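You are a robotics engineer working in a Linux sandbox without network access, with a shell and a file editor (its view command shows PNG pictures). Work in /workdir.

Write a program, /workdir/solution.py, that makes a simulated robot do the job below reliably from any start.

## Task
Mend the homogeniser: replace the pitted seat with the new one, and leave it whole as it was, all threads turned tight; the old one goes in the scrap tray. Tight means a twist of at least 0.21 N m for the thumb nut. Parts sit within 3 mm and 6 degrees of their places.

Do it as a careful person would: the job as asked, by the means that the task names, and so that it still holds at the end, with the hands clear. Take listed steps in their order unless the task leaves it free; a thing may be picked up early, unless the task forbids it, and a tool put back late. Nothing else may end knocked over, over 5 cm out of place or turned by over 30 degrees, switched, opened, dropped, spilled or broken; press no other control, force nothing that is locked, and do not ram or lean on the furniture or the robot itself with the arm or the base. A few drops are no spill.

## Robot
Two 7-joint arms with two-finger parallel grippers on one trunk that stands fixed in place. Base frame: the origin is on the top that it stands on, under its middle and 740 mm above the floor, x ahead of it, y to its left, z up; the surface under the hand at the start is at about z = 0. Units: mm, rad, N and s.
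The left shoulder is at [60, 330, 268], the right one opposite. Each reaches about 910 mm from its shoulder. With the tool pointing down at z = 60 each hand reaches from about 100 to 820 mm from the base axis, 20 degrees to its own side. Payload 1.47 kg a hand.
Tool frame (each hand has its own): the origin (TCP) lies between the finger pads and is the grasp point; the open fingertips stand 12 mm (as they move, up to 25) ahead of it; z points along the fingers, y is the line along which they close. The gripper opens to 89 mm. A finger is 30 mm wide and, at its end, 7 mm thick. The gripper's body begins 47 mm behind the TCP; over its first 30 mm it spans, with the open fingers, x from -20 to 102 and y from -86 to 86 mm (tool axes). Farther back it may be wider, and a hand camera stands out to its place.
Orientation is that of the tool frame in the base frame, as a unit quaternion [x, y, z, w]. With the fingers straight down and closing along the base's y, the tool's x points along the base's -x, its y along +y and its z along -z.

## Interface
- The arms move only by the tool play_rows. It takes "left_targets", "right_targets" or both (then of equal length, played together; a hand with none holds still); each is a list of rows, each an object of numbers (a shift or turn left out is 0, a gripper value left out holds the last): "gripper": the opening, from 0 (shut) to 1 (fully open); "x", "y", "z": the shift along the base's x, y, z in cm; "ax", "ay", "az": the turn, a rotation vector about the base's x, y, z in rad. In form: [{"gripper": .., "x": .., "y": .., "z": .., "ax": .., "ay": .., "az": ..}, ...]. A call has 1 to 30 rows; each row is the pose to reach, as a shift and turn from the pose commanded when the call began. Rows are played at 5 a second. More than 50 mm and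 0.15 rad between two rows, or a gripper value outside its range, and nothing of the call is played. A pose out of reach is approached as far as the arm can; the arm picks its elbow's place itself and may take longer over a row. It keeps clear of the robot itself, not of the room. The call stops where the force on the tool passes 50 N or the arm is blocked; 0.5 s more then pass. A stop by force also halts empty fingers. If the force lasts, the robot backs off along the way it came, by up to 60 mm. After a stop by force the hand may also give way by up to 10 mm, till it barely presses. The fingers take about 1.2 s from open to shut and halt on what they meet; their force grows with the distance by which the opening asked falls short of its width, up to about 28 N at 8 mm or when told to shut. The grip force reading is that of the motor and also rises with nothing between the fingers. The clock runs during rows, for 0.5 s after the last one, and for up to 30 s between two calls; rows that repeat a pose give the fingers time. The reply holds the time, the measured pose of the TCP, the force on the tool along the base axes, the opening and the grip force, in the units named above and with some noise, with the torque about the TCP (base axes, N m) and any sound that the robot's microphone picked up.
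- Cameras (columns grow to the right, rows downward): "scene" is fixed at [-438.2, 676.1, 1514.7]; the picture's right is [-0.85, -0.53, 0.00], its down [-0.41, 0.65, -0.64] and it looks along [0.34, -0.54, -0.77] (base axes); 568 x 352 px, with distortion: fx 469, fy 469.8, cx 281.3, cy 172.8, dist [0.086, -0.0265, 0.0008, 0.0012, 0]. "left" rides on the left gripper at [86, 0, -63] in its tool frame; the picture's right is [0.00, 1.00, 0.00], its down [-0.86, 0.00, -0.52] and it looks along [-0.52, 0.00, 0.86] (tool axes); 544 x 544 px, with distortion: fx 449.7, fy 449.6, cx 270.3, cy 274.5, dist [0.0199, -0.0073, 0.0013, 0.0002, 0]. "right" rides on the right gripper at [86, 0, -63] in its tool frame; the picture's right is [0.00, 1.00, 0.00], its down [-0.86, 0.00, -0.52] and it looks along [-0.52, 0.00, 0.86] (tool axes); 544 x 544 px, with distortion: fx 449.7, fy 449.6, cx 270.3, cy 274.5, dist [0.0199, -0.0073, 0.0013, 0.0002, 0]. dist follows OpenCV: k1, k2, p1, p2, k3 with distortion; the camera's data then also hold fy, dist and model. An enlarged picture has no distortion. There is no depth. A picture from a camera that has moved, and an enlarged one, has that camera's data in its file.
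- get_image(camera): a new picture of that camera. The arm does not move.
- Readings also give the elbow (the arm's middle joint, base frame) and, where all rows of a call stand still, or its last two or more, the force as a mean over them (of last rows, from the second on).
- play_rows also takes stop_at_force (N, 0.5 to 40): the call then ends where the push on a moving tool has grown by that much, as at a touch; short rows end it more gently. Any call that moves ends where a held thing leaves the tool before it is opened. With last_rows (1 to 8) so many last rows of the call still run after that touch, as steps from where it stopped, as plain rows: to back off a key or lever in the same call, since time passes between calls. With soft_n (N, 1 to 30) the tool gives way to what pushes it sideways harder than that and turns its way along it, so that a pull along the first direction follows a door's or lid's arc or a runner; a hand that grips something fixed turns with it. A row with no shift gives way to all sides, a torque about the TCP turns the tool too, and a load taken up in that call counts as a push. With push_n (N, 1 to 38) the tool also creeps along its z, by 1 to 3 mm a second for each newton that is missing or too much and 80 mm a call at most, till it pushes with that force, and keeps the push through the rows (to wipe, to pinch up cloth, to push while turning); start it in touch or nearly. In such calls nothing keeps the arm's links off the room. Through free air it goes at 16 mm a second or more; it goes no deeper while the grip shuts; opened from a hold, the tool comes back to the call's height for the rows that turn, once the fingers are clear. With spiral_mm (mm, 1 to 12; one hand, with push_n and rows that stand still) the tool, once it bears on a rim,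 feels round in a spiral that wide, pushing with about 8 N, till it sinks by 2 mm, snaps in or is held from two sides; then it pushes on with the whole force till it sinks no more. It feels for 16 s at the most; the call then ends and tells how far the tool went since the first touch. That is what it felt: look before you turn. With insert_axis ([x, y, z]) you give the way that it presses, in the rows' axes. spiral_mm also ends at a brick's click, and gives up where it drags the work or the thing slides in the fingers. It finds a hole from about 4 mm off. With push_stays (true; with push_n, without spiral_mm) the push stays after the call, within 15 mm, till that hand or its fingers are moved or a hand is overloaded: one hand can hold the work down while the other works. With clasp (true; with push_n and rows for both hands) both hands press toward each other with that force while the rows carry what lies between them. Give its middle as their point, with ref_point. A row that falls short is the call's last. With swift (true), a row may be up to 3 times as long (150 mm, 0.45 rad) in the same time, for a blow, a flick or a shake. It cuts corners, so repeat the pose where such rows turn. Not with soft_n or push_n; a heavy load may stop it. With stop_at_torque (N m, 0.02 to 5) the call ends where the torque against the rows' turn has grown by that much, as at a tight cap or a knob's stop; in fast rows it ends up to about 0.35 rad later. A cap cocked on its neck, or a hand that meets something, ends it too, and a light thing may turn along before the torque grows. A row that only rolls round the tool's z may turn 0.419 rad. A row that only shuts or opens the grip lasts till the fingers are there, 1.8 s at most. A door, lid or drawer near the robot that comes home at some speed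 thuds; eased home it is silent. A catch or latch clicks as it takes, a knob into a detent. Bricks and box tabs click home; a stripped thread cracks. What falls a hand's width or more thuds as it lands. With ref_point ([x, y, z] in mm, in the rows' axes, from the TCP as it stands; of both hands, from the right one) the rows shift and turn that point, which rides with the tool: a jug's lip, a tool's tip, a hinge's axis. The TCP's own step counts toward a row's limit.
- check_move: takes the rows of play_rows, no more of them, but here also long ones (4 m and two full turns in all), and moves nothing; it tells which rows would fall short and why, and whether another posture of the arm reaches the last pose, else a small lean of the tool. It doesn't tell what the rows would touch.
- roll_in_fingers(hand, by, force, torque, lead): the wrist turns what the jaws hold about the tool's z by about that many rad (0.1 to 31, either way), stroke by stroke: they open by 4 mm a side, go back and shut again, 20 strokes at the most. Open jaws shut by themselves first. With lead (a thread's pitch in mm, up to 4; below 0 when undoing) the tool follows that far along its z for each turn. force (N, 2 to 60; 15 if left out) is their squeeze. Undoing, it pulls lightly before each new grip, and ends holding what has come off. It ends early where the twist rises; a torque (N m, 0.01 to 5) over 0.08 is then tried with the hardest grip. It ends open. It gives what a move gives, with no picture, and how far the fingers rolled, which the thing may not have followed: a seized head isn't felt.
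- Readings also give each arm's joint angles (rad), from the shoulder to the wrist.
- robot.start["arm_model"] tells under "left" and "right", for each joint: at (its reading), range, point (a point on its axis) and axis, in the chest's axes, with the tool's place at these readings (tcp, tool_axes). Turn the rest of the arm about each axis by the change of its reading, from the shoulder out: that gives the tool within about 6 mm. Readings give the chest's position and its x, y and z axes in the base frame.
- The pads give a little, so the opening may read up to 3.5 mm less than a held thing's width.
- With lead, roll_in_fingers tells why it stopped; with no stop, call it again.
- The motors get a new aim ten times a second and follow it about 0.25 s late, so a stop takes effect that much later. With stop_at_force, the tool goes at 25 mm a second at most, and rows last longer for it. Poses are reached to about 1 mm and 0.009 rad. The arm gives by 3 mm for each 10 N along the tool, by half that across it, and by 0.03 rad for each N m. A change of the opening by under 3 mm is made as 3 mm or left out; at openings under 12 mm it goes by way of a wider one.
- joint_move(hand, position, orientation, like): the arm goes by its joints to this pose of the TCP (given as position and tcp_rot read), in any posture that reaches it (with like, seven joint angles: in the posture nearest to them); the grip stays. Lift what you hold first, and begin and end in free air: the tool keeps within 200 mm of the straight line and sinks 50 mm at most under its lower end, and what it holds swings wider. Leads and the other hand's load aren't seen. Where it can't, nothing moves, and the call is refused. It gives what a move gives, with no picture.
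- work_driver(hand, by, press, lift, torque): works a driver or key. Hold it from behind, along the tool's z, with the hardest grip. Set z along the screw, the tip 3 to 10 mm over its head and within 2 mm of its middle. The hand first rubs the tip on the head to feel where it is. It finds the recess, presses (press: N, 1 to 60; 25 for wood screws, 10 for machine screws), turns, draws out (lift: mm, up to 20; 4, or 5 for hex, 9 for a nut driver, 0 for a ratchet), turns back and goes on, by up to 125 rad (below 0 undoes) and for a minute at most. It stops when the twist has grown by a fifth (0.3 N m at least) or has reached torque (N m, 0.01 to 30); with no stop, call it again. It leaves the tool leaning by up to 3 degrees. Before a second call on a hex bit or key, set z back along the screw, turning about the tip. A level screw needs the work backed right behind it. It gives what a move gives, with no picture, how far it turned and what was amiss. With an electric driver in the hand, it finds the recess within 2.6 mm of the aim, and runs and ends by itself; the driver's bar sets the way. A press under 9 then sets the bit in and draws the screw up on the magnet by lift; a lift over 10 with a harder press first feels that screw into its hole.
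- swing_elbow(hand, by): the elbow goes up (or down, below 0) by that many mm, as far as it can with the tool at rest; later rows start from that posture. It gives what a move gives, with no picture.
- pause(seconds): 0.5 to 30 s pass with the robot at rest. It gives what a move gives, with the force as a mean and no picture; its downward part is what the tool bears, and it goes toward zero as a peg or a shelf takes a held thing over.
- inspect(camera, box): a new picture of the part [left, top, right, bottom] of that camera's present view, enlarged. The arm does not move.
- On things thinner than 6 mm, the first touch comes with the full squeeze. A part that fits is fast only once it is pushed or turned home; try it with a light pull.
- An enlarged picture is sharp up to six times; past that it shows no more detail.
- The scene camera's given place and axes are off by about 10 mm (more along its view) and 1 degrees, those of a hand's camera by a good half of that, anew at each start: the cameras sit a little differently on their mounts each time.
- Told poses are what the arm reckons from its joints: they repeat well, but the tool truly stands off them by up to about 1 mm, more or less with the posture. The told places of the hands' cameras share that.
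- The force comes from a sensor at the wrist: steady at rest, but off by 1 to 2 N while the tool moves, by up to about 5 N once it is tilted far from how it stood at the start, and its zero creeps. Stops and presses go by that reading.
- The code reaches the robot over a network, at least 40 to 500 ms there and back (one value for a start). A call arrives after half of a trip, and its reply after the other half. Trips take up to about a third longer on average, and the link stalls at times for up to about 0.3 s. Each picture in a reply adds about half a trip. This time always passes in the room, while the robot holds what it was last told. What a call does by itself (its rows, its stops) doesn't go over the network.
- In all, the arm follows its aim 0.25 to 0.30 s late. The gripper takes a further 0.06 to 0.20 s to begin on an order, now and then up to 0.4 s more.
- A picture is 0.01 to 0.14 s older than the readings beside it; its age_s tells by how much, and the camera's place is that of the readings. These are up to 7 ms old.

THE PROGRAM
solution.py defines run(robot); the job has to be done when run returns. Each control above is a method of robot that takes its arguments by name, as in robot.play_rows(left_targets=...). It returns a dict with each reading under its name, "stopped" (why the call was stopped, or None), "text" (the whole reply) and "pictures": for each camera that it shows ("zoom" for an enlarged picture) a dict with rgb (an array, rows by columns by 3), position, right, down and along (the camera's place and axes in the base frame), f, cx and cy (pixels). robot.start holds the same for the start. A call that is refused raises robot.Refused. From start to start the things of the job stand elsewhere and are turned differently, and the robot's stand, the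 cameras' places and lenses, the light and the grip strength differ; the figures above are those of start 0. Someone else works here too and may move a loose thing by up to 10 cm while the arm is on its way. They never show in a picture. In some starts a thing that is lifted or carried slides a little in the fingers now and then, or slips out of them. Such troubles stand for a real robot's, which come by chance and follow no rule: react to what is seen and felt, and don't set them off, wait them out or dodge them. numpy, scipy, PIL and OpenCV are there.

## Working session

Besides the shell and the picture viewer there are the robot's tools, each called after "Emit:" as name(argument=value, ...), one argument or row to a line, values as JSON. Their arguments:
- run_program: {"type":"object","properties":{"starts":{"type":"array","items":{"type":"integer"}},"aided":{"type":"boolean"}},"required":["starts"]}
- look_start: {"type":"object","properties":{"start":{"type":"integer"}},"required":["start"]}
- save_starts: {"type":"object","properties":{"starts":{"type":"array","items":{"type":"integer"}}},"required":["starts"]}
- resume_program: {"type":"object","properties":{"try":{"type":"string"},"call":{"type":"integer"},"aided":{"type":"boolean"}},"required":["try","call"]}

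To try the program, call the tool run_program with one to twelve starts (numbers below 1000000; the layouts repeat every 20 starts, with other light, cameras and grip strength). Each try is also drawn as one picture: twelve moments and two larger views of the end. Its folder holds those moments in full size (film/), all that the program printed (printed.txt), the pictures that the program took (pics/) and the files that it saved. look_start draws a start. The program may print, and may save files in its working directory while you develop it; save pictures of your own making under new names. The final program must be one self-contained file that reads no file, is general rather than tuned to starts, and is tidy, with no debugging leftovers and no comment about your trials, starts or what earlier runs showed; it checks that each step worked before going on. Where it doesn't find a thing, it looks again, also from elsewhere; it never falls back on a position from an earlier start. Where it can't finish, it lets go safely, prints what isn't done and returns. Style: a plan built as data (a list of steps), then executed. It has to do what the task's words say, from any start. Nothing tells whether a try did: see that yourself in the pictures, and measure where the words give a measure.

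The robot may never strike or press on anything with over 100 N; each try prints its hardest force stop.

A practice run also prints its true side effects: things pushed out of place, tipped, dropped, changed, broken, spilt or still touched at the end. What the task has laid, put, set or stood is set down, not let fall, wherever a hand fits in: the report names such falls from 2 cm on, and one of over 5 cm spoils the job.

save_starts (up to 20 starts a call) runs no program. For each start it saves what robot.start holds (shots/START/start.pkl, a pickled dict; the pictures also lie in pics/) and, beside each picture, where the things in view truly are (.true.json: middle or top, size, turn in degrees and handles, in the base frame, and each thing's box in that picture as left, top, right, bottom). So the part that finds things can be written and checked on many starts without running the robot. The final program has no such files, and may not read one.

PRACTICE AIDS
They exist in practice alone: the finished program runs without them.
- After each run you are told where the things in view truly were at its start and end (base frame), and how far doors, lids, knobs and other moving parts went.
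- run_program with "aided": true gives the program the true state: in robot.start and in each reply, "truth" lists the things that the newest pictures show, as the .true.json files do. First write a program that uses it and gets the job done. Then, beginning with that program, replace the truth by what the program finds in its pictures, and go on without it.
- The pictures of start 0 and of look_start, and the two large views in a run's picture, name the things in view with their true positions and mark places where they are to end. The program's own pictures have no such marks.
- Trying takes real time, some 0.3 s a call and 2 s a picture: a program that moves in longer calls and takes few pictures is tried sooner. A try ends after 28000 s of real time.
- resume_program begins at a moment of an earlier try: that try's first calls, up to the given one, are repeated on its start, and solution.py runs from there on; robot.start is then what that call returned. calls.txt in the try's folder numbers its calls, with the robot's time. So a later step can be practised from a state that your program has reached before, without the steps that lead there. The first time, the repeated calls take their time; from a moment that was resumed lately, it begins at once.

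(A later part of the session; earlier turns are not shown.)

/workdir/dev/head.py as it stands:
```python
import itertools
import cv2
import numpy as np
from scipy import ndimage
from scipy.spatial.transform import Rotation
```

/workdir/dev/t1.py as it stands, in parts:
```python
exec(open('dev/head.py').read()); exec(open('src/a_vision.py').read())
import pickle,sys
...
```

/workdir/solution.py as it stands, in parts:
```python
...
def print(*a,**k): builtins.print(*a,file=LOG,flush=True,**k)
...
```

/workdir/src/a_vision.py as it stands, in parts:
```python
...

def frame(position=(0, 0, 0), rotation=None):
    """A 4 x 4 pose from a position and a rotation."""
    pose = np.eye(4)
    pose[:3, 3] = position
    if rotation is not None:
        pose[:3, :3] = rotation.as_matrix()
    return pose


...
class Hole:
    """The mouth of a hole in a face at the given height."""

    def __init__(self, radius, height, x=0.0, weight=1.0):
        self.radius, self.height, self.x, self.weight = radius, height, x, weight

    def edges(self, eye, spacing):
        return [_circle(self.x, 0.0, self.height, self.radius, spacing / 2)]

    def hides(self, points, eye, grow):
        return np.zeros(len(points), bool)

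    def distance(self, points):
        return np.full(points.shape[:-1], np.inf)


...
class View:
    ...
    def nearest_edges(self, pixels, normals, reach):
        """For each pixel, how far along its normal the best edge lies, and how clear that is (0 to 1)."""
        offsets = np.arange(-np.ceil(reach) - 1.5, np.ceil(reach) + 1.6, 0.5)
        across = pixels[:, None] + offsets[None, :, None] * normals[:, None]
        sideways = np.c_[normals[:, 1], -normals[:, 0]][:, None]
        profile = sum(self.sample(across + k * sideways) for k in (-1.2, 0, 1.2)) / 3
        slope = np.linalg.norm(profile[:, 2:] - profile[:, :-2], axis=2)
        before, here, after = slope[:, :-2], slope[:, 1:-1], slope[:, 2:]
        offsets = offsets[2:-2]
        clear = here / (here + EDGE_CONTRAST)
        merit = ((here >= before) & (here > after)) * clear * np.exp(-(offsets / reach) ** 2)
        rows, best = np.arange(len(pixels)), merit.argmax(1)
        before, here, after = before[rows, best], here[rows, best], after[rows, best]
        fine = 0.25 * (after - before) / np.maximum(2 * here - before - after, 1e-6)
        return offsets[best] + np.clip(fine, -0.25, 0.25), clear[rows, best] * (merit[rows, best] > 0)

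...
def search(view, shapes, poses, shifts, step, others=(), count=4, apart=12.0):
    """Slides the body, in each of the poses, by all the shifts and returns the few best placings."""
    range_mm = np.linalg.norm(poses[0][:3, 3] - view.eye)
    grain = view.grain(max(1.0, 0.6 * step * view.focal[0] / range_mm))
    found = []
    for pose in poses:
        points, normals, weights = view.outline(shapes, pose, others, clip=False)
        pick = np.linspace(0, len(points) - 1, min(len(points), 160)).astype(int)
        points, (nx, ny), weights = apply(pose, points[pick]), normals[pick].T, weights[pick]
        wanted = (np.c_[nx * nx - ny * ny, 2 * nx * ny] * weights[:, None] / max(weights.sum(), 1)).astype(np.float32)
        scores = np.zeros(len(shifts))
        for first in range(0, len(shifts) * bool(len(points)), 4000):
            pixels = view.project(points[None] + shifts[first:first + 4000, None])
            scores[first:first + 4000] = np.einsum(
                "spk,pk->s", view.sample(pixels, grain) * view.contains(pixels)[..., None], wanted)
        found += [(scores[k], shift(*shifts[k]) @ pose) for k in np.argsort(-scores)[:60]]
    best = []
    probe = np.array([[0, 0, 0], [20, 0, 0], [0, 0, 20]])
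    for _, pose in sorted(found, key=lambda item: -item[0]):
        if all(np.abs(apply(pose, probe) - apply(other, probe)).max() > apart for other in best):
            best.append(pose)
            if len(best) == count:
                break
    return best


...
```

```bash
cd /workdir && cp src/a_vision.py dev/old_vision.py && sed -i "s|src/a_vision.py|dev/old_vision.py|" dev/t1.py && rm src/a_vision.py && cat > src/0_head.py <<'EOF'
"""Mends the homogeniser: takes it apart, swaps the pitted seat for the new one and builds it up again.

Things are found by drawing models of their edges onto the pictures of the hand cameras. The job is the list
PLAN at the end of this file. Each step looks before it acts, checks what it did, and is tried again if needed.
Lengths are in mm and angles in degrees, unless a name says otherwise; a pose is a 4 x 4 matrix.
"""
import itertools

import cv2
import numpy as np
from scipy import ndimage, optimize
from scipy.spatial.transform import Rotation


class Trouble(Exception):
    """A step did not go as it should."""


EOF
cat > src/1_geometry.py <<'EOF'
# ------------------------------------------------------------------------------------------------ geometry

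inverse = np.linalg.inv


def frame(position=(0, 0, 0), rotation=None):
    pose = np.eye(4)
    pose[:3, 3] = position
    if rotation is not None:
        pose[:3, :3] = rotation.as_matrix()
    return pose


def shift(x=0.0, y=0.0, z=0.0):
    return frame((x, y, z))


def spin(axis, degrees):
    return frame(rotation=Rotation.from_euler(axis, degrees, degrees=True))


def upright(x, y, z, yaw):
    return shift(x, y, z) @ spin("z", yaw)


def pointing_down(x, y, z, yaw, pitch=0.0):
    """A pose of the tool with its camera on the side that the yaw names; a pitch raises that side."""
    return upright(x, y, z, yaw) @ spin("x", 180) @ spin("y", pitch)


def at_height(pose, z):
    return shift(z=z - pose[2, 3]) @ pose


def turned(pose, degrees):
    """The pose turned about the vertical through its origin."""
    return upright(*pose[:3, 3], degrees) @ shift(*-pose[:3, 3]) @ pose


def nudge(step):
    """The pose for a shift and a rotation vector (rad)."""
    return frame(step[:3], Rotation.from_rotvec(step[3:]))


def step_between(start, end):
    """The shift and the rotation vector (rad), in the base's axes, that lead from one pose to the other."""
    return np.r_[end[:3, 3] - start[:3, 3], Rotation.from_matrix(end[:3, :3] @ start[:3, :3].T).as_rotvec()]


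def stepped(pose, step):
    return frame(pose[:3, 3] + step[:3], Rotation.from_rotvec(step[3:]) * Rotation.from_matrix(pose[:3, :3]))


def line(start, end, mm, radians=0.1):
    """Poses from start (left out) to end, no farther apart than given."""
    step = step_between(start, end)
    count = int(np.ceil(max(np.linalg.norm(step[:3]) / mm, np.linalg.norm(step[3:]) / radians, 0.5)))
    return [stepped(start, step * k / count) for k in range(1, count + 1)]


def apply(pose, points):
    return np.asarray(points, float) @ pose[:3, :3].T + pose[:3, 3]


def wrap(degrees):
    return (degrees + 180.0) % 360.0 - 180.0


def yaw_of(pose):
    return np.degrees(np.arctan2(pose[1, 0], pose[0, 0]))


def heading_of(tool):
    """The side on which a tool has its camera, whatever its pitch."""
    return np.degrees(np.arctan2(tool[0, 1], -tool[1, 1]))


def tilt_of(pose):
    return np.degrees(np.arccos(np.clip(pose[2, 2], -1, 1)))


def apart(one, other):
    """The level distance between two poses."""
    return np.linalg.norm(one[:2, 3] - other[:2, 3])


def unit(vectors):
    return vectors / np.maximum(np.linalg.norm(vectors, axis=-1, keepdims=True), 1e-9)


def grid(half, step, heights=(0,)):
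    """Shifts that cover a square round the origin, at each of the heights."""
    across = np.arange(-(half // step), half // step + 1) * step
    return np.array(list(itertools.product(across, across, heights)), float)


# ------------------------------------------------------------------------------------------------ shapes
# A shape lists its edges as points with tangents, and tells which points it hides from an eye.
# Its weight says how much its edges count when a model is drawn onto a picture.

def slab_crossing(low, high, start, step):
    step = np.where(np.abs(step) < 1e-9, 1e-9, step)
    a, b = (low - start) / step, (high - start) / step
    return np.minimum(a, b), np.maximum(a, b)


def round_edge(x, z, radius, spacing):
    angle = np.linspace(0, 2 * np.pi, max(16, int(2 * np.pi * radius / spacing)), endpoint=False)
    c, s = np.cos(angle), np.sin(angle)
    return np.c_[x + radius * c, radius * s, z + 0 * c], np.c_[-s, c, 0 * c]


def straight_edge(start, end, spacing):
    start, end = np.asarray(start, float), np.asarray(end, float)
    count = max(2, int(np.linalg.norm(end - start) / spacing))
    share = (np.arange(count) + 0.5)[:, None] / count
    return start + share * (end - start), np.tile(unit(end - start), (count, 1))


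class Box:
    def __init__(self, length, width, foot, top, x=0.0, y=0.0, weight=1.0):
        self.low = np.array([x - length / 2, y - width / 2, foot])
        self.high = np.array([x + length / 2, y + width / 2, top])
        self.weight = weight

    def edges(self, eye, spacing):
        lines = []
        for axis, *others in ((0, 1, 2), (1, 0, 2), (2, 0, 1)):
            for ends in itertools.product((self.low, self.high), repeat=2):
                start, end = self.low.copy(), self.high.copy()
                for k, corner in zip(others, ends):
                    start[k] = end[k] = corner[k]
                lines.append(straight_edge(start, end, 2 * spacing))
        return lines

    def hides(self, points, eye):
        near, far = slab_crossing(self.low + 0.15, self.high - 0.15, points, eye - points)
        return np.maximum(near.max(1), 0) < np.minimum(far.min(1), 1)


class Round:
    """A cylinder along z, with a chamfer round its top."""

    def __init__(self, radius, foot, top, x=0.0, chamfer=0.0, weight=1.0):
        self.radius, self.foot, self.top, self.chamfer, self.weight = radius, foot, top, chamfer, weight
        self.centre = np.array([x, 0.0])

    def edges(self, eye, spacing):
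        lines = [round_edge(self.centre[0], self.foot, self.radius, spacing),
                 round_edge(self.centre[0], self.top, self.radius - self.chamfer, spacing)]
        towards = eye[:2] - self.centre
        reach = np.linalg.norm(towards)
        if reach > 1.2 * self.radius:
            for side in (-1, 1):
                angle = np.arctan2(towards[1], towards[0]) + side * np.arccos(self.radius / reach)
                x, y = self.centre + self.radius * np.array([np.cos(angle), np.sin(angle)])
                lines.append(straight_edge((x, y, self.foot), (x, y, self.top - self.chamfer), spacing))
        return lines

    def hides(self, points, eye):
        start, step = points[:, :2] - self.centre, (eye - points)[:, :2]
        a, b = np.maximum((step ** 2).sum(1), 1e-9), (start * step).sum(1)
        square = b ** 2 - a * ((start ** 2).sum(1) - (self.radius - 0.15) ** 2)
        root = np.sqrt(np.maximum(square, 0))
        near, far = slab_crossing(self.foot + 0.15, self.top - 0.15, points[:, 2], eye[2] - points[:, 2])
        near, far = np.maximum(near, (-b - root) / a), np.minimum(far, (root - b) / a)
        return (square > 0) & (np.maximum(near, 0) < np.minimum(far, 1))


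class Hole:
    """The mouth of a hole in a face at the given height."""

    def __init__(self, radius, height, x=0.0, weight=1.0):
        self.radius, self.height, self.x, self.weight = radius, height, x, weight

    def edges(self, eye, spacing):
        return [round_edge(self.x, self.height, self.radius, spacing / 2)]

    def hides(self, points, eye):
        return np.zeros(len(points), bool)


class Placed:
    """A shape at a pose."""

    def __init__(self, shape, pose, weight=1.0):
        self.shape, self.pose, self.back, self.weight = shape, pose, inverse(pose), weight * shape.weight

    def edges(self, eye, spacing):
        return [(apply(self.pose, points), tangents @ self.pose[:3, :3].T)
                for points, tangents in self.shape.edges(apply(self.back, eye), spacing)]

    def hides(self, points, eye):
        return self.shape.hides(apply(self.back, points), apply(self.back, eye))


def hidden(shapes, points, eye):
    return np.any([np.zeros(len(points), bool)] + [shape.hides(points, eye) for shape in shapes], axis=0)


def points_on(shapes, spacing=3.0):
    return np.vstack([points for shape in shapes for points, _ in shape.edges(np.zeros(3), spacing)])


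EOF
cat > src/2_vision.py <<'EOF'
# ------------------------------------------------------------------------------------------------ seeing

# The least and the most of log(red / green), log(blue / green) and log(brightness), against the bare bench.
COLOURS = {
    "bench": ((-0.035, -0.035, -0.45), (0.035, 0.035, 0.35)),
    "red": ((0.65, -0.6, -2.0), (2.5, 0.3, 0.6)),
    "green": ((-2.5, -1.2, -1.5), (-0.35, -0.25, 0.6)),
    "tan": ((0.06, -0.7, -1.5), (0.3, -0.13, 0.8)),
    "rust": ((0.2, -1.2, -2.2), (0.65, -0.25, 0.5)),
    "blue": ((-1.2, 0.2, -2.5), (0.1, 1.8, 0.6)),
    "black": ((-0.2, -0.2, -4.0), (0.2, 0.2, -0.15)),
    "steel": ((-0.3, -0.22, -1.3), (0.15, 0.2, 2.0)),
}
EDGE_CONTRAST = 0.3     # the step in tone that counts as half an edge


def camera_pose(picture):
    axes = np.array([picture["right"], picture["down"], picture["along"]], float).T
    return frame(picture["position"], Rotation.from_matrix(axes))


class View:
    """A picture, the true pose of its camera, the shapes that stand before it, and the bench's colour in it."""

    def __init__(self, picture, pose, screens=(), white=None):
        self.rgb = np.asarray(picture["rgb"], np.float32)
        self.pose, self.eye, self.screens = pose, pose[:3, 3], screens
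        self.focal = np.array([picture["f"], picture.get("fy", picture["f"])])
        self.centre = np.array([picture["cx"], picture["cy"]])
        self.distortion = np.asarray(picture.get("dist", np.zeros(5)), float)
        self.tones = cv2.GaussianBlur(np.sqrt(self.rgb + 12), (0, 0), 0.8)
        self.levels = np.log(cv2.GaussianBlur(self.rgb, (0, 0), 2) + 4)
        slope = np.hypot(*np.gradient(self.levels[..., 1]))
        self.plain = cv2.GaussianBlur(slope, (0, 0), 2) < 0.012
        self.white = self.bench_colour() if white is None else white

    def project(self, points):
        local = (np.asarray(points, float) - self.eye) @ self.pose[:3, :3]
        depth = np.maximum(local[..., 2], 1.0)
        x, y = np.clip(local[..., 0] / depth, -1.5, 1.5), np.clip(local[..., 1] / depth, -1.5, 1.5)
        k1, k2, p1, p2, k3 = self.distortion
        square = x * x + y * y
        radial = 1 + square * (k1 + square * (k2 + square * k3))
        bent = np.stack([x * radial + 2 * p1 * x * y + p2 * (square + 2 * x * x),
                         y * radial + 2 * p2 * x * y + p1 * (square + 2 * y * y)], -1)
        return bent * self.focal + self.centre

    def contains(self, pixels):
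        return ((pixels >= 3) & (pixels <= np.array(self.rgb.shape[1::-1]) - 4)).all(-1)

    def shows(self, points):
        return self.contains(self.project(points)) & ~hidden(self.screens, points, self.eye)

    def pick(self, image, points):
        """What the image holds in the pixels that show the points."""
        pixels = np.clip(np.rint(self.project(points)), 0, np.array(self.rgb.shape[1::-1]) - 1).astype(int)
        return image[pixels[..., 1], pixels[..., 0]]

    def bench_colour(self):
        """The colour of the plain patch that covers the most ground in front of the robot."""
        patches, _ = ndimage.label(ndimage.binary_opening(self.plain, iterations=4))
        ground = grid(380, 8) * (0.45, 1, 0) + (270, 0, 0)
        found = self.pick(patches, ground[self.shows(ground)])
        return np.median(self.levels[patches == np.bincount(found[found > 0], minlength=2).argmax()], axis=0)

    def coloured(self, colour):
        red, green, blue = np.moveaxis(self.levels - self.white, 2, 0)
        low, high = COLOURS[colour]
        hue = np.dstack([red - green, blue - green, green])
        return ((hue > low) & (hue < high)).all(2)

    def bare(self):
        return ndimage.binary_opening(self.coloured("bench") & self.plain, iterations=6)

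    def outline(self, shapes, pose, others=()):
        """The edges of a body that face this view: their points, their normals in the picture and their weights."""
        eye = apply(inverse(pose), self.eye)
        parts = [(points, tangents, np.full(len(points), shape.weight))
                 for shape in shapes if shape.weight for points, tangents in shape.edges(eye, 1.0)]
        points, tangents, weights = (np.concatenate(column) for column in zip(*parts))
        keep = ~hidden(shapes, points, eye) & ~hidden(others, apply(pose, points), self.eye)
        points, ahead = apply(pose, points[keep]), apply(pose, (points + 0.1 * tangents)[keep])
        along = unit(self.project(ahead) - self.project(points))
        return points, np.c_[-along[:, 1], along[:, 0]], weights[keep]

    def nearest_edges(self, pixels, normals, reach):
        """For each pixel, how far along its normal the best edge lies, and how clear that is (0 to 1)."""
        offsets = np.arange(-np.ceil(reach) - 1.5, np.ceil(reach) + 1.6, 0.5)
        across = pixels[:, None] + offsets[None, :, None] * normals[:, None]
        sideways = np.c_[normals[:, 1], -normals[:, 0]][:, None]
        profile = sum(sample(self.tones, across + k * sideways) for k in (-1.2, 0, 1.2)) / 3
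        slope = np.linalg.norm(profile[:, 2:] - profile[:, :-2], axis=2)
        before, here, after, offsets = slope[:, :-2], slope[:, 1:-1], slope[:, 2:], offsets[2:-2]
        clear = here / (here + EDGE_CONTRAST)
        merit = ((here >= before) & (here > after)) * clear * np.exp(-(offsets / reach) ** 2)
        rows, best = np.arange(len(pixels)), merit.argmax(1)
        before, here, after = before[rows, best], here[rows, best], after[rows, best]
        fine = 0.25 * (after - before) / np.maximum(2 * here - before - after, 1e-6)
        return offsets[best] + np.clip(fine, -0.25, 0.25), clear[rows, best] * (merit[rows, best] > 0)

    def grain(self, blur):
        """For each pixel, how clearly the edges near it run one way: a vector at twice their normal's angle."""
        dx, dy = (cv2.Sobel(self.tones, cv2.CV_32F, *order, scale=0.125) for order in ((1, 0), (0, 1)))
        xx, yy, xy = (dx * dx).sum(2), (dy * dy).sum(2), (dx * dy).sum(2)
        return cv2.GaussianBlur(np.dstack([xx - yy, 2 * xy]) / (xx + yy + EDGE_CONTRAST ** 2)[..., None], (0, 0), blur)


def sample(image, pixels):
    pixels = pixels.astype(np.float32)
    return cv2.remap(image, pixels[..., 0], pixels[..., 1], cv2.INTER_LINEAR, borderMode=cv2.BORDER_REPLICATE)


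def search(view, shapes, poses, shifts, blur, others=(), count=3):
    """Slides a body, in each of the poses, by all the shifts and returns the few best placings."""
    grain, found = view.grain(max(1.0, blur)), []
    for pose, first in itertools.product(poses, range(0, len(shifts), 1500)):
        some = shifts[first:first + 1500]
        middle = some.mean(0)
        points, normals, weights = view.outline(shapes, shift(*middle) @ pose, others)
        if len(points) < 12:
            continue
        few = np.linspace(0, len(points) - 1, min(len(points), 160)).astype(int)
        (nx, ny), weights = normals[few].T, weights[few] / weights[few].sum()
        wanted = np.c_[nx * nx - ny * ny, 2 * nx * ny] * weights[:, None]
        pixels = view.project(points[few][None] + (some - middle)[:, None])
        scores = np.einsum("spk,pk->s", sample(grain, pixels) * view.contains(pixels)[..., None], wanted)
        found += [(scores[k], shift(*some[k]) @ pose) for k in np.argsort(-scores)[:30]]
    best, probe = [], np.array([[0, 0, 0], [20, 0, 0], [0, 0, 20]])
    for _, pose in sorted(found, key=lambda item: -item[0]):
        if len(best) < count and all(np.abs(apply(pose, probe) - apply(other, probe)).max() > 5 for other in best):
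            best.append(pose)
    return best


def fit(views, shapes, pose, leeway, others=(), reach=5.0, axes=np.eye(4)):
    """Draws a body's edges onto those in the views, from up to reach pixels off.

    The leeway tells how far the pose may go along and about the given axes; a 0 keeps that part as it is.
    Returns the pose and the share of its edges that the views bear out.
    """
    stiffness = 1 / np.maximum(np.r_[leeway[:3], np.radians(leeway[3:])], 1e-6) ** 2
    gone, support = np.zeros(6), 0.0
    for near in np.r_[np.geomspace(max(reach, 2), 1.5, 6), 1.5]:
        pivot = shift(*pose[:3, 3] - axes[:3, 3]) @ axes
        rows, whole = [], 0.0
        for view in views:
            points, normals, weights = view.outline(shapes, pose, others)
            shown, whole = view.shows(points), whole + weights.sum()
            if shown.sum() >= 12:
                points, normals = points[shown], normals[shown]
                pixels, local = view.project(points), apply(inverse(pivot), points)
                slopes = [((view.project(apply(pivot @ nudge(1e-4 * axis), local)) - pixels) * normals).sum(1) * 1e4
                          for axis in np.eye(6)]
                rows.append((np.transpose(slopes), *view.nearest_edges(pixels, normals, near), weights[shown]))
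        if not rows:
            return pose, 0.0
        slopes, misses, clear, weights = (np.concatenate(column) for column in zip(*rows))
        step = np.zeros(6)
        for _ in range(8):
            heed = slopes.T * weights * clear ** 2 / (1 + ((misses - slopes @ step) / max(0.5, near / 3)) ** 2)
            step = np.linalg.solve(heed @ slopes + np.diag(stiffness), heed @ misses - stiffness * gone)
        gone += step
        pose = pivot @ nudge(step) @ inverse(pivot) @ pose
        borne = np.minimum(clear / 0.5, 1) * (np.abs(misses - slopes @ step) < 1)
        support = borne @ weights / max(weights.sum(), 0.35 * whole)
    return pose, support


EOF
cat > src/3_things.py <<'EOF'
# ------------------------------------------------------------------------------------------------ things

STUD_TOP = 121.0        # heights on the block count from the bench
THREAD_START = 113.5    # where a nut's foot rests before the thread takes it
PITCH = 1.25
TRAY_FLOOR = 4.0


class Thing:
    """What is known of a thing. Its frame has the origin in the middle of its foot and x along its length.

    width is what the fingers span, grasp the height of the TCP over its foot. It belongs on its base at the
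    pose home, and is free of the base once its foot is at the height clear.
    """

    def __init__(self, name, shapes, colour, width=0.0, grasp=0.0, base=None, home=None, clear=0.0):
        self.name, self.shapes, self.colour, self.width, self.grasp = name, shapes, colour, width, grasp
        self.base, self.home, self.clear = base, home, clear
        self.points = points_on(shapes)
        self.radius = np.linalg.norm(self.points[:, :2], axis=1).max()
        self.height = self.points[:, 2].max()
        self.round = not any(isinstance(shape, Box) for shape in shapes)
        self.turns = range(0, 360, 30 if self.round else 180)
        self.pose = None

    @property
    def place(self):
        return self.base.pose @ self.home

    def rides(self):
        """Whether it is on its base, though maybe not right down."""
        if self.base is None or self.pose is None:
            return False
        off = inverse(self.place) @ self.pose
        return apart(off, np.eye(4)) < 4.5 and -6 < off[2, 3] < self.clear - self.home[2, 3] and tilt_of(off) < 12

    def is_home(self):
        """Whether it sits well within 3 mm and 6 degrees of its place."""
        off = inverse(self.place) @ self.pose
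        askew = 0 if self.round else abs(wrap(2 * yaw_of(off))) / 2
        return np.linalg.norm(off[:3, 3]) < 2.8 and max(tilt_of(off), askew) < 5


def make_things():
    ends = (-40, 40)
    tray = [Box(130, 110, 0, TRAY_FLOOR, weight=0), *(Box(130, 4, 0, 18, y=y) for y in (-53, 53)),
            *(Box(4, 110, 0, 18, x=x) for x in (-63, 63))]
    seat = [Round(12, 0, 18, chamfer=0.6), Hole(3, 18), Hole(3, 0)]
    nut = [Round(8, 0, 5.5), Round(14.4, 5.5, 17), Hole(4.2, 17), Hole(4.2, 0)]
    block = Thing("block", [Box(170, 120, 0, 8.5), Box(111.6, 60, 8.5, 29.6),
                            *(Round(3.9, 30, 100, x, weight=0.5) for x in ends),
                            *(Round(3.9, 100, STUD_TOP, x, chamfer=1) for x in ends)], "steel")
    guide = Thing("guide", [Box(106, 38, 0, 28), *(Hole(5, z, x) for x in ends for z in (0, 28))], "tan",
                  38, 37.5, block, shift(z=30), STUD_TOP)
    plunger = Thing("plunger", [Round(6, 0, 20), Round(13, 20, 28), Round(4, 28, 70, chamfer=0.8)], "steel",
                    8, 78, guide, shift(z=12), 28)
    return {thing.name: thing for thing in (
        block, guide, plunger,
        Thing("spring", [Round(10.5, 0, 24, chamfer=1.5), Hole(6, 24)], "blue", 21, 32, plunger, shift(z=28), 70),
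        Thing("yoke", [Box(106, 26, 0, 12), *(Hole(5.4, z, x) for x in (0, *ends) for z in (0, 12))], "steel",
              26, 26.5, block, shift(z=94), STUD_TOP),
        Thing("first nut", nut, "black", 29, 27.5, block, shift(40, 0, 106), STUD_TOP),
        Thing("second nut", nut, "black", 29, 27.5, block, shift(-40, 0, 106), STUD_TOP),
        Thing("pitted seat", seat, "rust", 24, 32.5, block, shift(z=24), 30),
        Thing("new seat", seat, "steel", 24, 32.5, block, shift(z=24), 30),
        Thing("scrap tray", tray, "red"),
        Thing("spares tray", tray, "green"))}


EOF
cat > src/4_hand.py <<'EOF'
# ------------------------------------------------------------------------------------------------ hands

FULL_GAP = 88.8


def fingertip(gap):
    """How far the fingertips stand ahead of the TCP."""
    return 25 - 13 * (gap / FULL_GAP) ** 2


def fingers(gap):
    """The fingers as boxes in the tool's frame, widening towards the wrist."""
    return [Box(30, thick, -47, ahead, y=side * (gap + thick) / 2)
            for side in (-1, 1) for thick, ahead in ((8, fingertip(gap)), (15, 0), (28, -20))]


def hull(gap):
    """Points round the whole hand, in the tool's frame: fingers, body and camera."""
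    return points_on(fingers(gap) + [Box(44, gap + 84, -77, -47), Box(82, 50, -90, -47, x=61)], 5)


class Hand:
    """One arm: its readings, the pose last commanded (aim), its camera and what it holds."""

    def __init__(self, robot, side):
        self.robot, self.side = robot, side
        self.sign = 1 if side == "left" else -1
        self.shoulder = shift(60, 330 * self.sign)
        self.rest = pointing_down(330, 620 * self.sign, 400, 0)
        self.note(robot.start)
        self.aim = self.pose
        self.camera = inverse(self.pose) @ camera_pose(robot.start["pictures"][side])
        self.mount = np.eye(4)      # how the camera truly sits, against where it is said to be
        self.white = None
        self.held, self.hold = None, None

    def note(self, reply):
        side = self.side
        self.pose = frame(reply[f"{side}_position"], Rotation.from_quat(reply[f"{side}_tcp_rot"]))
        self.gap = reply[f"{side}_finger_gap"]
        self.twist = reply[f"{side}_ft_torque"][2]
        self.wrist = self.sign * np.degrees(reply[f"{side}_joint angles"][6])

    def look(self):
        picture = self.robot.get_image(camera=self.side)["pictures"][self.side]
        told = camera_pose(picture)
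        self.pose = told @ inverse(self.camera)
        view = View(picture, told @ self.mount, [Placed(box, self.pose) for box in fingers(self.gap)], self.white)
        self.white = view.white
        return view

    def bearing(self, pose):
        return np.degrees(np.arctan2(*(pose - self.shoulder)[1::-1, 3]))

    def winding(self, pose):
        """About how far the wrist is turned from the middle of its range in that pose."""
        return wrap(heading_of(pose) - self.bearing(pose))

    def turn_to(self, pose):
        """The turn about the vertical that leads to the pose without passing the wrist's limit."""
        now = self.wrist + wrap(self.winding(self.aim) - self.wrist)
        return self.winding(pose) - now + wrap(self.bearing(pose) - self.bearing(self.aim))

    def stretch(self, pose):
        """How awkward the place is for this arm: near 0 where it is easy, over 1 where it is hardly in reach."""
        distance = apart(pose, self.shoulder)
        return (distance / 690) ** 6 + (150 / max(distance, 1)) ** 4 + distance / 4000

    def strain(self, pose):
        return self.stretch(pose) + (self.winding(pose) / 140) ** 4

    def play(self, poses, gap=None, **guard):
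        """Plays the poses as rows, and tells whether the guard (a stop at a force or torque) ended them."""
        for first in range(0, len(poses), 30):
            path = [self.aim] + poses[first:first + 30]
            steps = [step_between(self.aim, pose) * ([0.1] * 3 + [1] * 3) for pose in path[1:]]
            rows = [dict(zip(("x", "y", "z", "ax", "ay", "az"), map(float, step))) for step in steps]
            if gap is not None:
                rows[0]["gripper"] = float(np.clip(gap / FULL_GAP, 0, 1))
            reply = self.robot.play_rows(**{f"{self.side}_targets": rows}, **guard)
            self.note(reply)
            stop = reply["stopped"]
            if stop:
                path = [pose for start, end in zip(path, path[1:]) for pose in line(start, end, 0.5, 0.01)]
            self.aim = min(path if stop else path[-1:], key=self.miss)
            short = self.miss(self.aim) > 4
            if short:
                self.aim = self.pose
            if self.held:
                self.held.check(self, stop)
            if (stop or short) and not (stop and (guard or gap is not None)):
                raise Trouble(f"the {self.side} hand could not go on ({stop or 'out of reach'})")
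            if stop:
                return True
        return False

    def miss(self, pose):
        return np.linalg.norm(step_between(pose, self.pose) * ([1] * 3 + [50] * 3))

    def move(self, pose, mm=25.0, gap=None, **guard):
        return self.play(line(self.aim, pose, mm), gap, **guard)

    def move_to_height(self, z, mm=25.0, **guard):
        return self.move(at_height(self.aim, z), mm, **guard)

    def grip(self, gap):
        """Sets the fingers; a jolt halts them, so they get a second order then."""
        if self.play([self.aim], gap):
            self.play([self.aim], gap)

    def turn(self, degrees, **guard):
        """Turns the tool about the vertical and follows a thread as it does so; above 0 undoes."""
        end = shift(z=PITCH * degrees / 360) @ turned(self.aim, degrees)
        return self.play(line(self.aim, end, 10, 0.4), **guard)


EOF
cat > dev/build.sh <<'EOF'
#!/bin/bash
cd /workdir; cat src/*.py > dev/final.py; cp dev/final.py solution.py
if [ "$1" = spy ]; then cat dev/spy.py $2 >> solution.py; fi
python3 -m py_compile solution.py && wc -l dev/final.py
EOF
chmod +x dev/build.sh
cat > dev/off.py <<'EOF'
import glob,pickle,sys,time
exec(''.join(open(f).read() for f in sorted(glob.glob('/workdir/src/*.py'))))
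from PIL import Image
np.set_printoptions(precision=2,suppress=True,linewidth=180)
def draw(v,bodies,sc=2,box=None,others=()):
    im=cv2.resize(v.rgb.astype(np.uint8),None,fx=sc,fy=sc,interpolation=cv2.INTER_CUBIC)
    for sh,pose in bodies:
        P,n,w=v.outline(sh,pose,others)
        for p in (v.project(P[::2])+.5)*sc-.5: cv2.circle(im,(int(round(p[0]*4)),int(round(p[1]*4))),4,(255,0,0),-1,cv2.LINE_AA,2)
    if box: im=im[box[1]*sc:box[3]*sc,box[0]*sc:box[2]*sc]
    return im
def sheet(ims,cols,name='pics/a.png'):
    ims=list(ims)
    while len(ims)%cols: ims.append(ims[0]*0)
    Image.fromarray(np.vstack([np.hstack(ims[i:i+cols]) for i in range(0,len(ims),cols)])).save(name)
EOF
python3 - <<'EOF'
exec(open('/workdir/dev/off.py').read())
L=pickle.load(open('runs/011_start16/log.pkl','rb')); ims=[]
for i in (0,20,28):
    e=L[i]; h=e['hand']; r=e['read']; T=frame(r[h+'_position'],Rotation.from_quat(r[h+'_tcp_rot'])); v=View(e['pic'],camera_pose(e['pic']),white=np.zeros(3))
    ims.append(draw(v,[(fingers(r[h+'_finger_gap']),T)],1,(0,280,544,544)))
sheet(ims,3); print(len(hull(30)))
EOF
```

```text
364
```

View /workdir/pics/a.png

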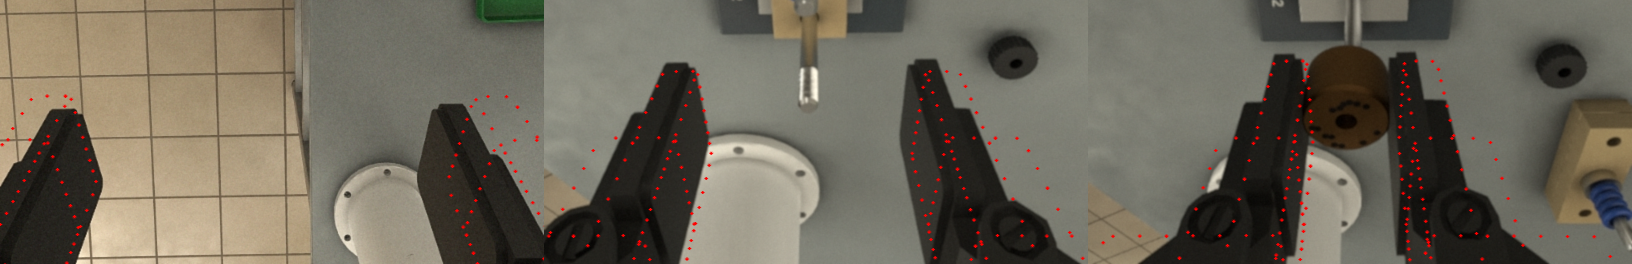

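```bash
cd /workdir && ls -la . src dev && cat dev/build.sh && cat src/0_head.py src/1_geometry.py
```

```text
.:
total 52
drwxr-xr-x  8 agent agent 4096 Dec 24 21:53 .
drwxr-xr-x 22 root  root  4096 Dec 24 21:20 ..
drwxr-xr-x  2 agent agent 4096 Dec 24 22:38 dev
-rw-r--r--  1 agent agent  121 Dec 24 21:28 last.sh
-rw-r--r--  1 agent agent  559 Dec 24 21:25 mont.py
drwxr-xr-x  2 agent agent 4096 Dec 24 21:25 pics
drwxr-xr-x 27 agent agent 4096 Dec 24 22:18 runs
drwxr-xr-x 22 agent agent 4096 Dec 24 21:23 shots
-rw-r--r--  1 agent agent 5346 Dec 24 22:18 solution.py
drwxr-xr-x  2 agent agent 4096 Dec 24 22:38 src
drwxr-xr-x  3 agent agent 4096 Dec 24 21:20 start0
-rw-r--r--  1 agent agent  898 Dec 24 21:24 summ.py

dev:
total 116
drwxr-xr-x 2 agent agent  4096 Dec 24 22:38 .
drwxr-xr-x 8 agent agent  4096 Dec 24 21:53 ..
-rwxr-xr-x 1 agent agent   199 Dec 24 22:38 build.sh
-rw-r--r-- 1 agent agent  1097 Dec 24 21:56 dims.py
-rw-r--r-- 1 agent agent   906 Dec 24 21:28 e1.py
-rw-r--r-- 1 agent agent   373 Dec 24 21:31 e2.py
-rw-r--r-- 1 agent agent  1227 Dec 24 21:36 e3.py
-rw-r--r-- 1 agent agent  1173 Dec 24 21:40 e4.py
-rw-r--r-- 1 agent agent  1361 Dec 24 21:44 e5.py
-rw-r--r-- 1 agent agent  1773 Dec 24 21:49 e6.py
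-rw-r--r-- 1 agent agent  8573 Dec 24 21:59 e7.py
-rw-r--r-- 1 agent agent  1883 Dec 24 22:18 e8.py
-rw-r--r-- 1 agent agent   118 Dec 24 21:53 head.py
-rw-r--r-- 1 agent agent  3463 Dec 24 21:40 lib0.py
-rw-r--r-- 1 agent agent   798 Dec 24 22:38 off.py
-rw-r--r-- 1 agent agent 15407 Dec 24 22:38 old_vision.py
-rw-r--r-- 1 agent agent  2976 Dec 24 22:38 t1.py
-rw-r--r-- 1 agent agent   922 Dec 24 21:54 t2.py
-rw-r--r-- 1 agent agent  1023 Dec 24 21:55 t3.py
-rw-r--r-- 1 agent agent  1203 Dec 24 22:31 t4.py
-rw-r--r-- 1 agent agent  2212 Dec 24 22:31 t5.py
-rw-r--r-- 1 agent agent  1588 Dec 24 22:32 t6.py
-rw-r--r-- 1 agent agent   728 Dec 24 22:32 t7.py
-rw-r--r-- 1 agent agent   648 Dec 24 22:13 view.py

src:
total 44
drwxr-xr-x 2 agent agent 4096 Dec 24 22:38 .
drwxr-xr-x 8 agent agent 4096 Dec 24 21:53 ..
-rw-r--r-- 1 agent agent  628 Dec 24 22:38 0_head.py
-rw-r--r-- 1 agent agent 7525 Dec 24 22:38 1_geometry.py
-rw-r--r-- 1 agent agent 9473 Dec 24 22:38 2_vision.py
-rw-r--r-- 1 agent agent 3593 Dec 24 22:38 3_things.py
-rw-r--r-- 1 agent agent 5141 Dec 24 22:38 4_hand.py
#!/bin/bash
cd /workdir; cat src/*.py > dev/final.py; cp dev/final.py solution.py
if [ "$1" = spy ]; then cat dev/spy.py $2 >> solution.py; fi
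python3 -m py_compile solution.py && wc -l dev/final.py
"""Mends the homogeniser: takes it apart, swaps the pitted seat for the new one and builds it up again.

Things are found by drawing models of their edges onto the pictures of the hand cameras. The job is the list
PLAN at the end of this file. Each step looks before it acts, checks what it did, and is tried again if needed.
Lengths are in mm and angles in degrees, unless a name says otherwise; a pose is a 4 x 4 matrix.
"""
import itertools

import cv2
import numpy as np
from scipy import ndimage, optimize
from scipy.spatial.transform import Rotation


class Trouble(Exception):
    """A step did not go as it should."""


# ------------------------------------------------------------------------------------------------ geometry

inverse = np.linalg.inv


def frame(position=(0, 0, 0), rotation=None):
    pose = np.eye(4)
    pose[:3, 3] = position
    if rotation is not None:
        pose[:3, :3] = rotation.as_matrix()
    return pose


def shift(x=0.0, y=0.0, z=0.0):
    return frame((x, y, z))


def spin(axis, degrees):
    return frame(rotation=Rotation.from_euler(axis, degrees, degrees=True))


def upright(x, y, z, yaw):
    return shift(x, y, z) @ spin("z", yaw)


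def pointing_down(x, y, z, yaw, pitch=0.0):
    """A pose of the tool with its camera on the side that the yaw names; a pitch raises that side."""
    return upright(x, y, z, yaw) @ spin("x", 180) @ spin("y", pitch)


def at_height(pose, z):
    return shift(z=z - pose[2, 3]) @ pose


def turned(pose, degrees):
    """The pose turned about the vertical through its origin."""
    return upright(*pose[:3, 3], degrees) @ shift(*-pose[:3, 3]) @ pose


def nudge(step):
    """The pose for a shift and a rotation vector (rad)."""
    return frame(step[:3], Rotation.from_rotvec(step[3:]))


def step_between(start, end):
    """The shift and the rotation vector (rad), in the base's axes, that lead from one pose to the other."""
    return np.r_[end[:3, 3] - start[:3, 3], Rotation.from_matrix(end[:3, :3] @ start[:3, :3].T).as_rotvec()]


def stepped(pose, step):
    return frame(pose[:3, 3] + step[:3], Rotation.from_rotvec(step[3:]) * Rotation.from_matrix(pose[:3, :3]))


def line(start, end, mm, radians=0.1):
    """Poses from start (left out) to end, no farther apart than given."""
    step = step_between(start, end)
    count = int(np.ceil(max(np.linalg.norm(step[:3]) / mm, np.linalg.norm(step[3:]) / radians, 0.5)))
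    return [stepped(start, step * k / count) for k in range(1, count + 1)]


def apply(pose, points):
    return np.asarray(points, float) @ pose[:3, :3].T + pose[:3, 3]


def wrap(degrees):
    return (degrees + 180.0) % 360.0 - 180.0


def yaw_of(pose):
    return np.degrees(np.arctan2(pose[1, 0], pose[0, 0]))


def heading_of(tool):
    """The side on which a tool has its camera, whatever its pitch."""
    return np.degrees(np.arctan2(tool[0, 1], -tool[1, 1]))


def tilt_of(pose):
    return np.degrees(np.arccos(np.clip(pose[2, 2], -1, 1)))


def apart(one, other):
    """The level distance between two poses."""
    return np.linalg.norm(one[:2, 3] - other[:2, 3])


def unit(vectors):
    return vectors / np.maximum(np.linalg.norm(vectors, axis=-1, keepdims=True), 1e-9)


def grid(half, step, heights=(0,)):
    """Shifts that cover a square round the origin, at each of the heights."""
    across = np.arange(-(half // step), half // step + 1) * step
    return np.array(list(itertools.product(across, across, heights)), float)


# ------------------------------------------------------------------------------------------------ shapes
# A shape lists its edges as points with tangents, and tells which points it hides from an eye.
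# Its weight says how much its edges count when a model is drawn onto a picture.

def slab_crossing(low, high, start, step):
    step = np.where(np.abs(step) < 1e-9, 1e-9, step)
    a, b = (low - start) / step, (high - start) / step
    return np.minimum(a, b), np.maximum(a, b)


def round_edge(x, z, radius, spacing):
    angle = np.linspace(0, 2 * np.pi, max(16, int(2 * np.pi * radius / spacing)), endpoint=False)
    c, s = np.cos(angle), np.sin(angle)
    return np.c_[x + radius * c, radius * s, z + 0 * c], np.c_[-s, c, 0 * c]


def straight_edge(start, end, spacing):
    start, end = np.asarray(start, float), np.asarray(end, float)
    count = max(2, int(np.linalg.norm(end - start) / spacing))
    share = (np.arange(count) + 0.5)[:, None] / count
    return start + share * (end - start), np.tile(unit(end - start), (count, 1))


class Box:
    def __init__(self, length, width, foot, top, x=0.0, y=0.0, weight=1.0):
        self.low = np.array([x - length / 2, y - width / 2, foot])
        self.high = np.array([x + length / 2, y + width / 2, top])
        self.weight = weight

    def edges(self, eye, spacing):
        lines = []
        for axis, *others in ((0, 1, 2), (1, 0, 2), (2, 0, 1)):
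            for ends in itertools.product((self.low, self.high), repeat=2):
                start, end = self.low.copy(), self.high.copy()
                for k, corner in zip(others, ends):
                    start[k] = end[k] = corner[k]
                lines.append(straight_edge(start, end, 2 * spacing))
        return lines

    def hides(self, points, eye):
        near, far = slab_crossing(self.low + 0.15, self.high - 0.15, points, eye - points)
        return np.maximum(near.max(1), 0) < np.minimum(far.min(1), 1)


class Round:
    """A cylinder along z, with a chamfer round its top."""

    def __init__(self, radius, foot, top, x=0.0, chamfer=0.0, weight=1.0):
        self.radius, self.foot, self.top, self.chamfer, self.weight = radius, foot, top, chamfer, weight
        self.centre = np.array([x, 0.0])

    def edges(self, eye, spacing):
        lines = [round_edge(self.centre[0], self.foot, self.radius, spacing),
                 round_edge(self.centre[0], self.top, self.radius - self.chamfer, spacing)]
        towards = eye[:2] - self.centre
        reach = np.linalg.norm(towards)
        if reach > 1.2 * self.radius:
            for side in (-1, 1):
                angle = np.arctan2(towards[1], towards[0]) + side * np.arccos(self.radius / reach)
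                x, y = self.centre + self.radius * np.array([np.cos(angle), np.sin(angle)])
                lines.append(straight_edge((x, y, self.foot), (x, y, self.top - self.chamfer), spacing))
        return lines

    def hides(self, points, eye):
        start, step = points[:, :2] - self.centre, (eye - points)[:, :2]
        a, b = np.maximum((step ** 2).sum(1), 1e-9), (start * step).sum(1)
        square = b ** 2 - a * ((start ** 2).sum(1) - (self.radius - 0.15) ** 2)
        root = np.sqrt(np.maximum(square, 0))
        near, far = slab_crossing(self.foot + 0.15, self.top - 0.15, points[:, 2], eye[2] - points[:, 2])
        near, far = np.maximum(near, (-b - root) / a), np.minimum(far, (root - b) / a)
        return (square > 0) & (np.maximum(near, 0) < np.minimum(far, 1))


class Hole:
    """The mouth of a hole in a face at the given height."""

    def __init__(self, radius, height, x=0.0, weight=1.0):
        self.radius, self.height, self.x, self.weight = radius, height, x, weight

    def edges(self, eye, spacing):
        return [round_edge(self.x, self.height, self.radius, spacing / 2)]

    def hides(self, points, eye):
        return np.zeros(len(points), bool)


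class Placed:
    """A shape at a pose."""

    def __init__(self, shape, pose, weight=1.0):
        self.shape, self.pose, self.back, self.weight = shape, pose, inverse(pose), weight * shape.weight

    def edges(self, eye, spacing):
        return [(apply(self.pose, points), tangents @ self.pose[:3, :3].T)
                for points, tangents in self.shape.edges(apply(self.back, eye), spacing)]

    def hides(self, points, eye):
        return self.shape.hides(apply(self.back, points), apply(self.back, eye))


def hidden(shapes, points, eye):
    return np.any([np.zeros(len(points), bool)] + [shape.hides(points, eye) for shape in shapes], axis=0)


def points_on(shapes, spacing=3.0):
    return np.vstack([points for shape in shapes for points, _ in shape.edges(np.zeros(3), spacing)])
```

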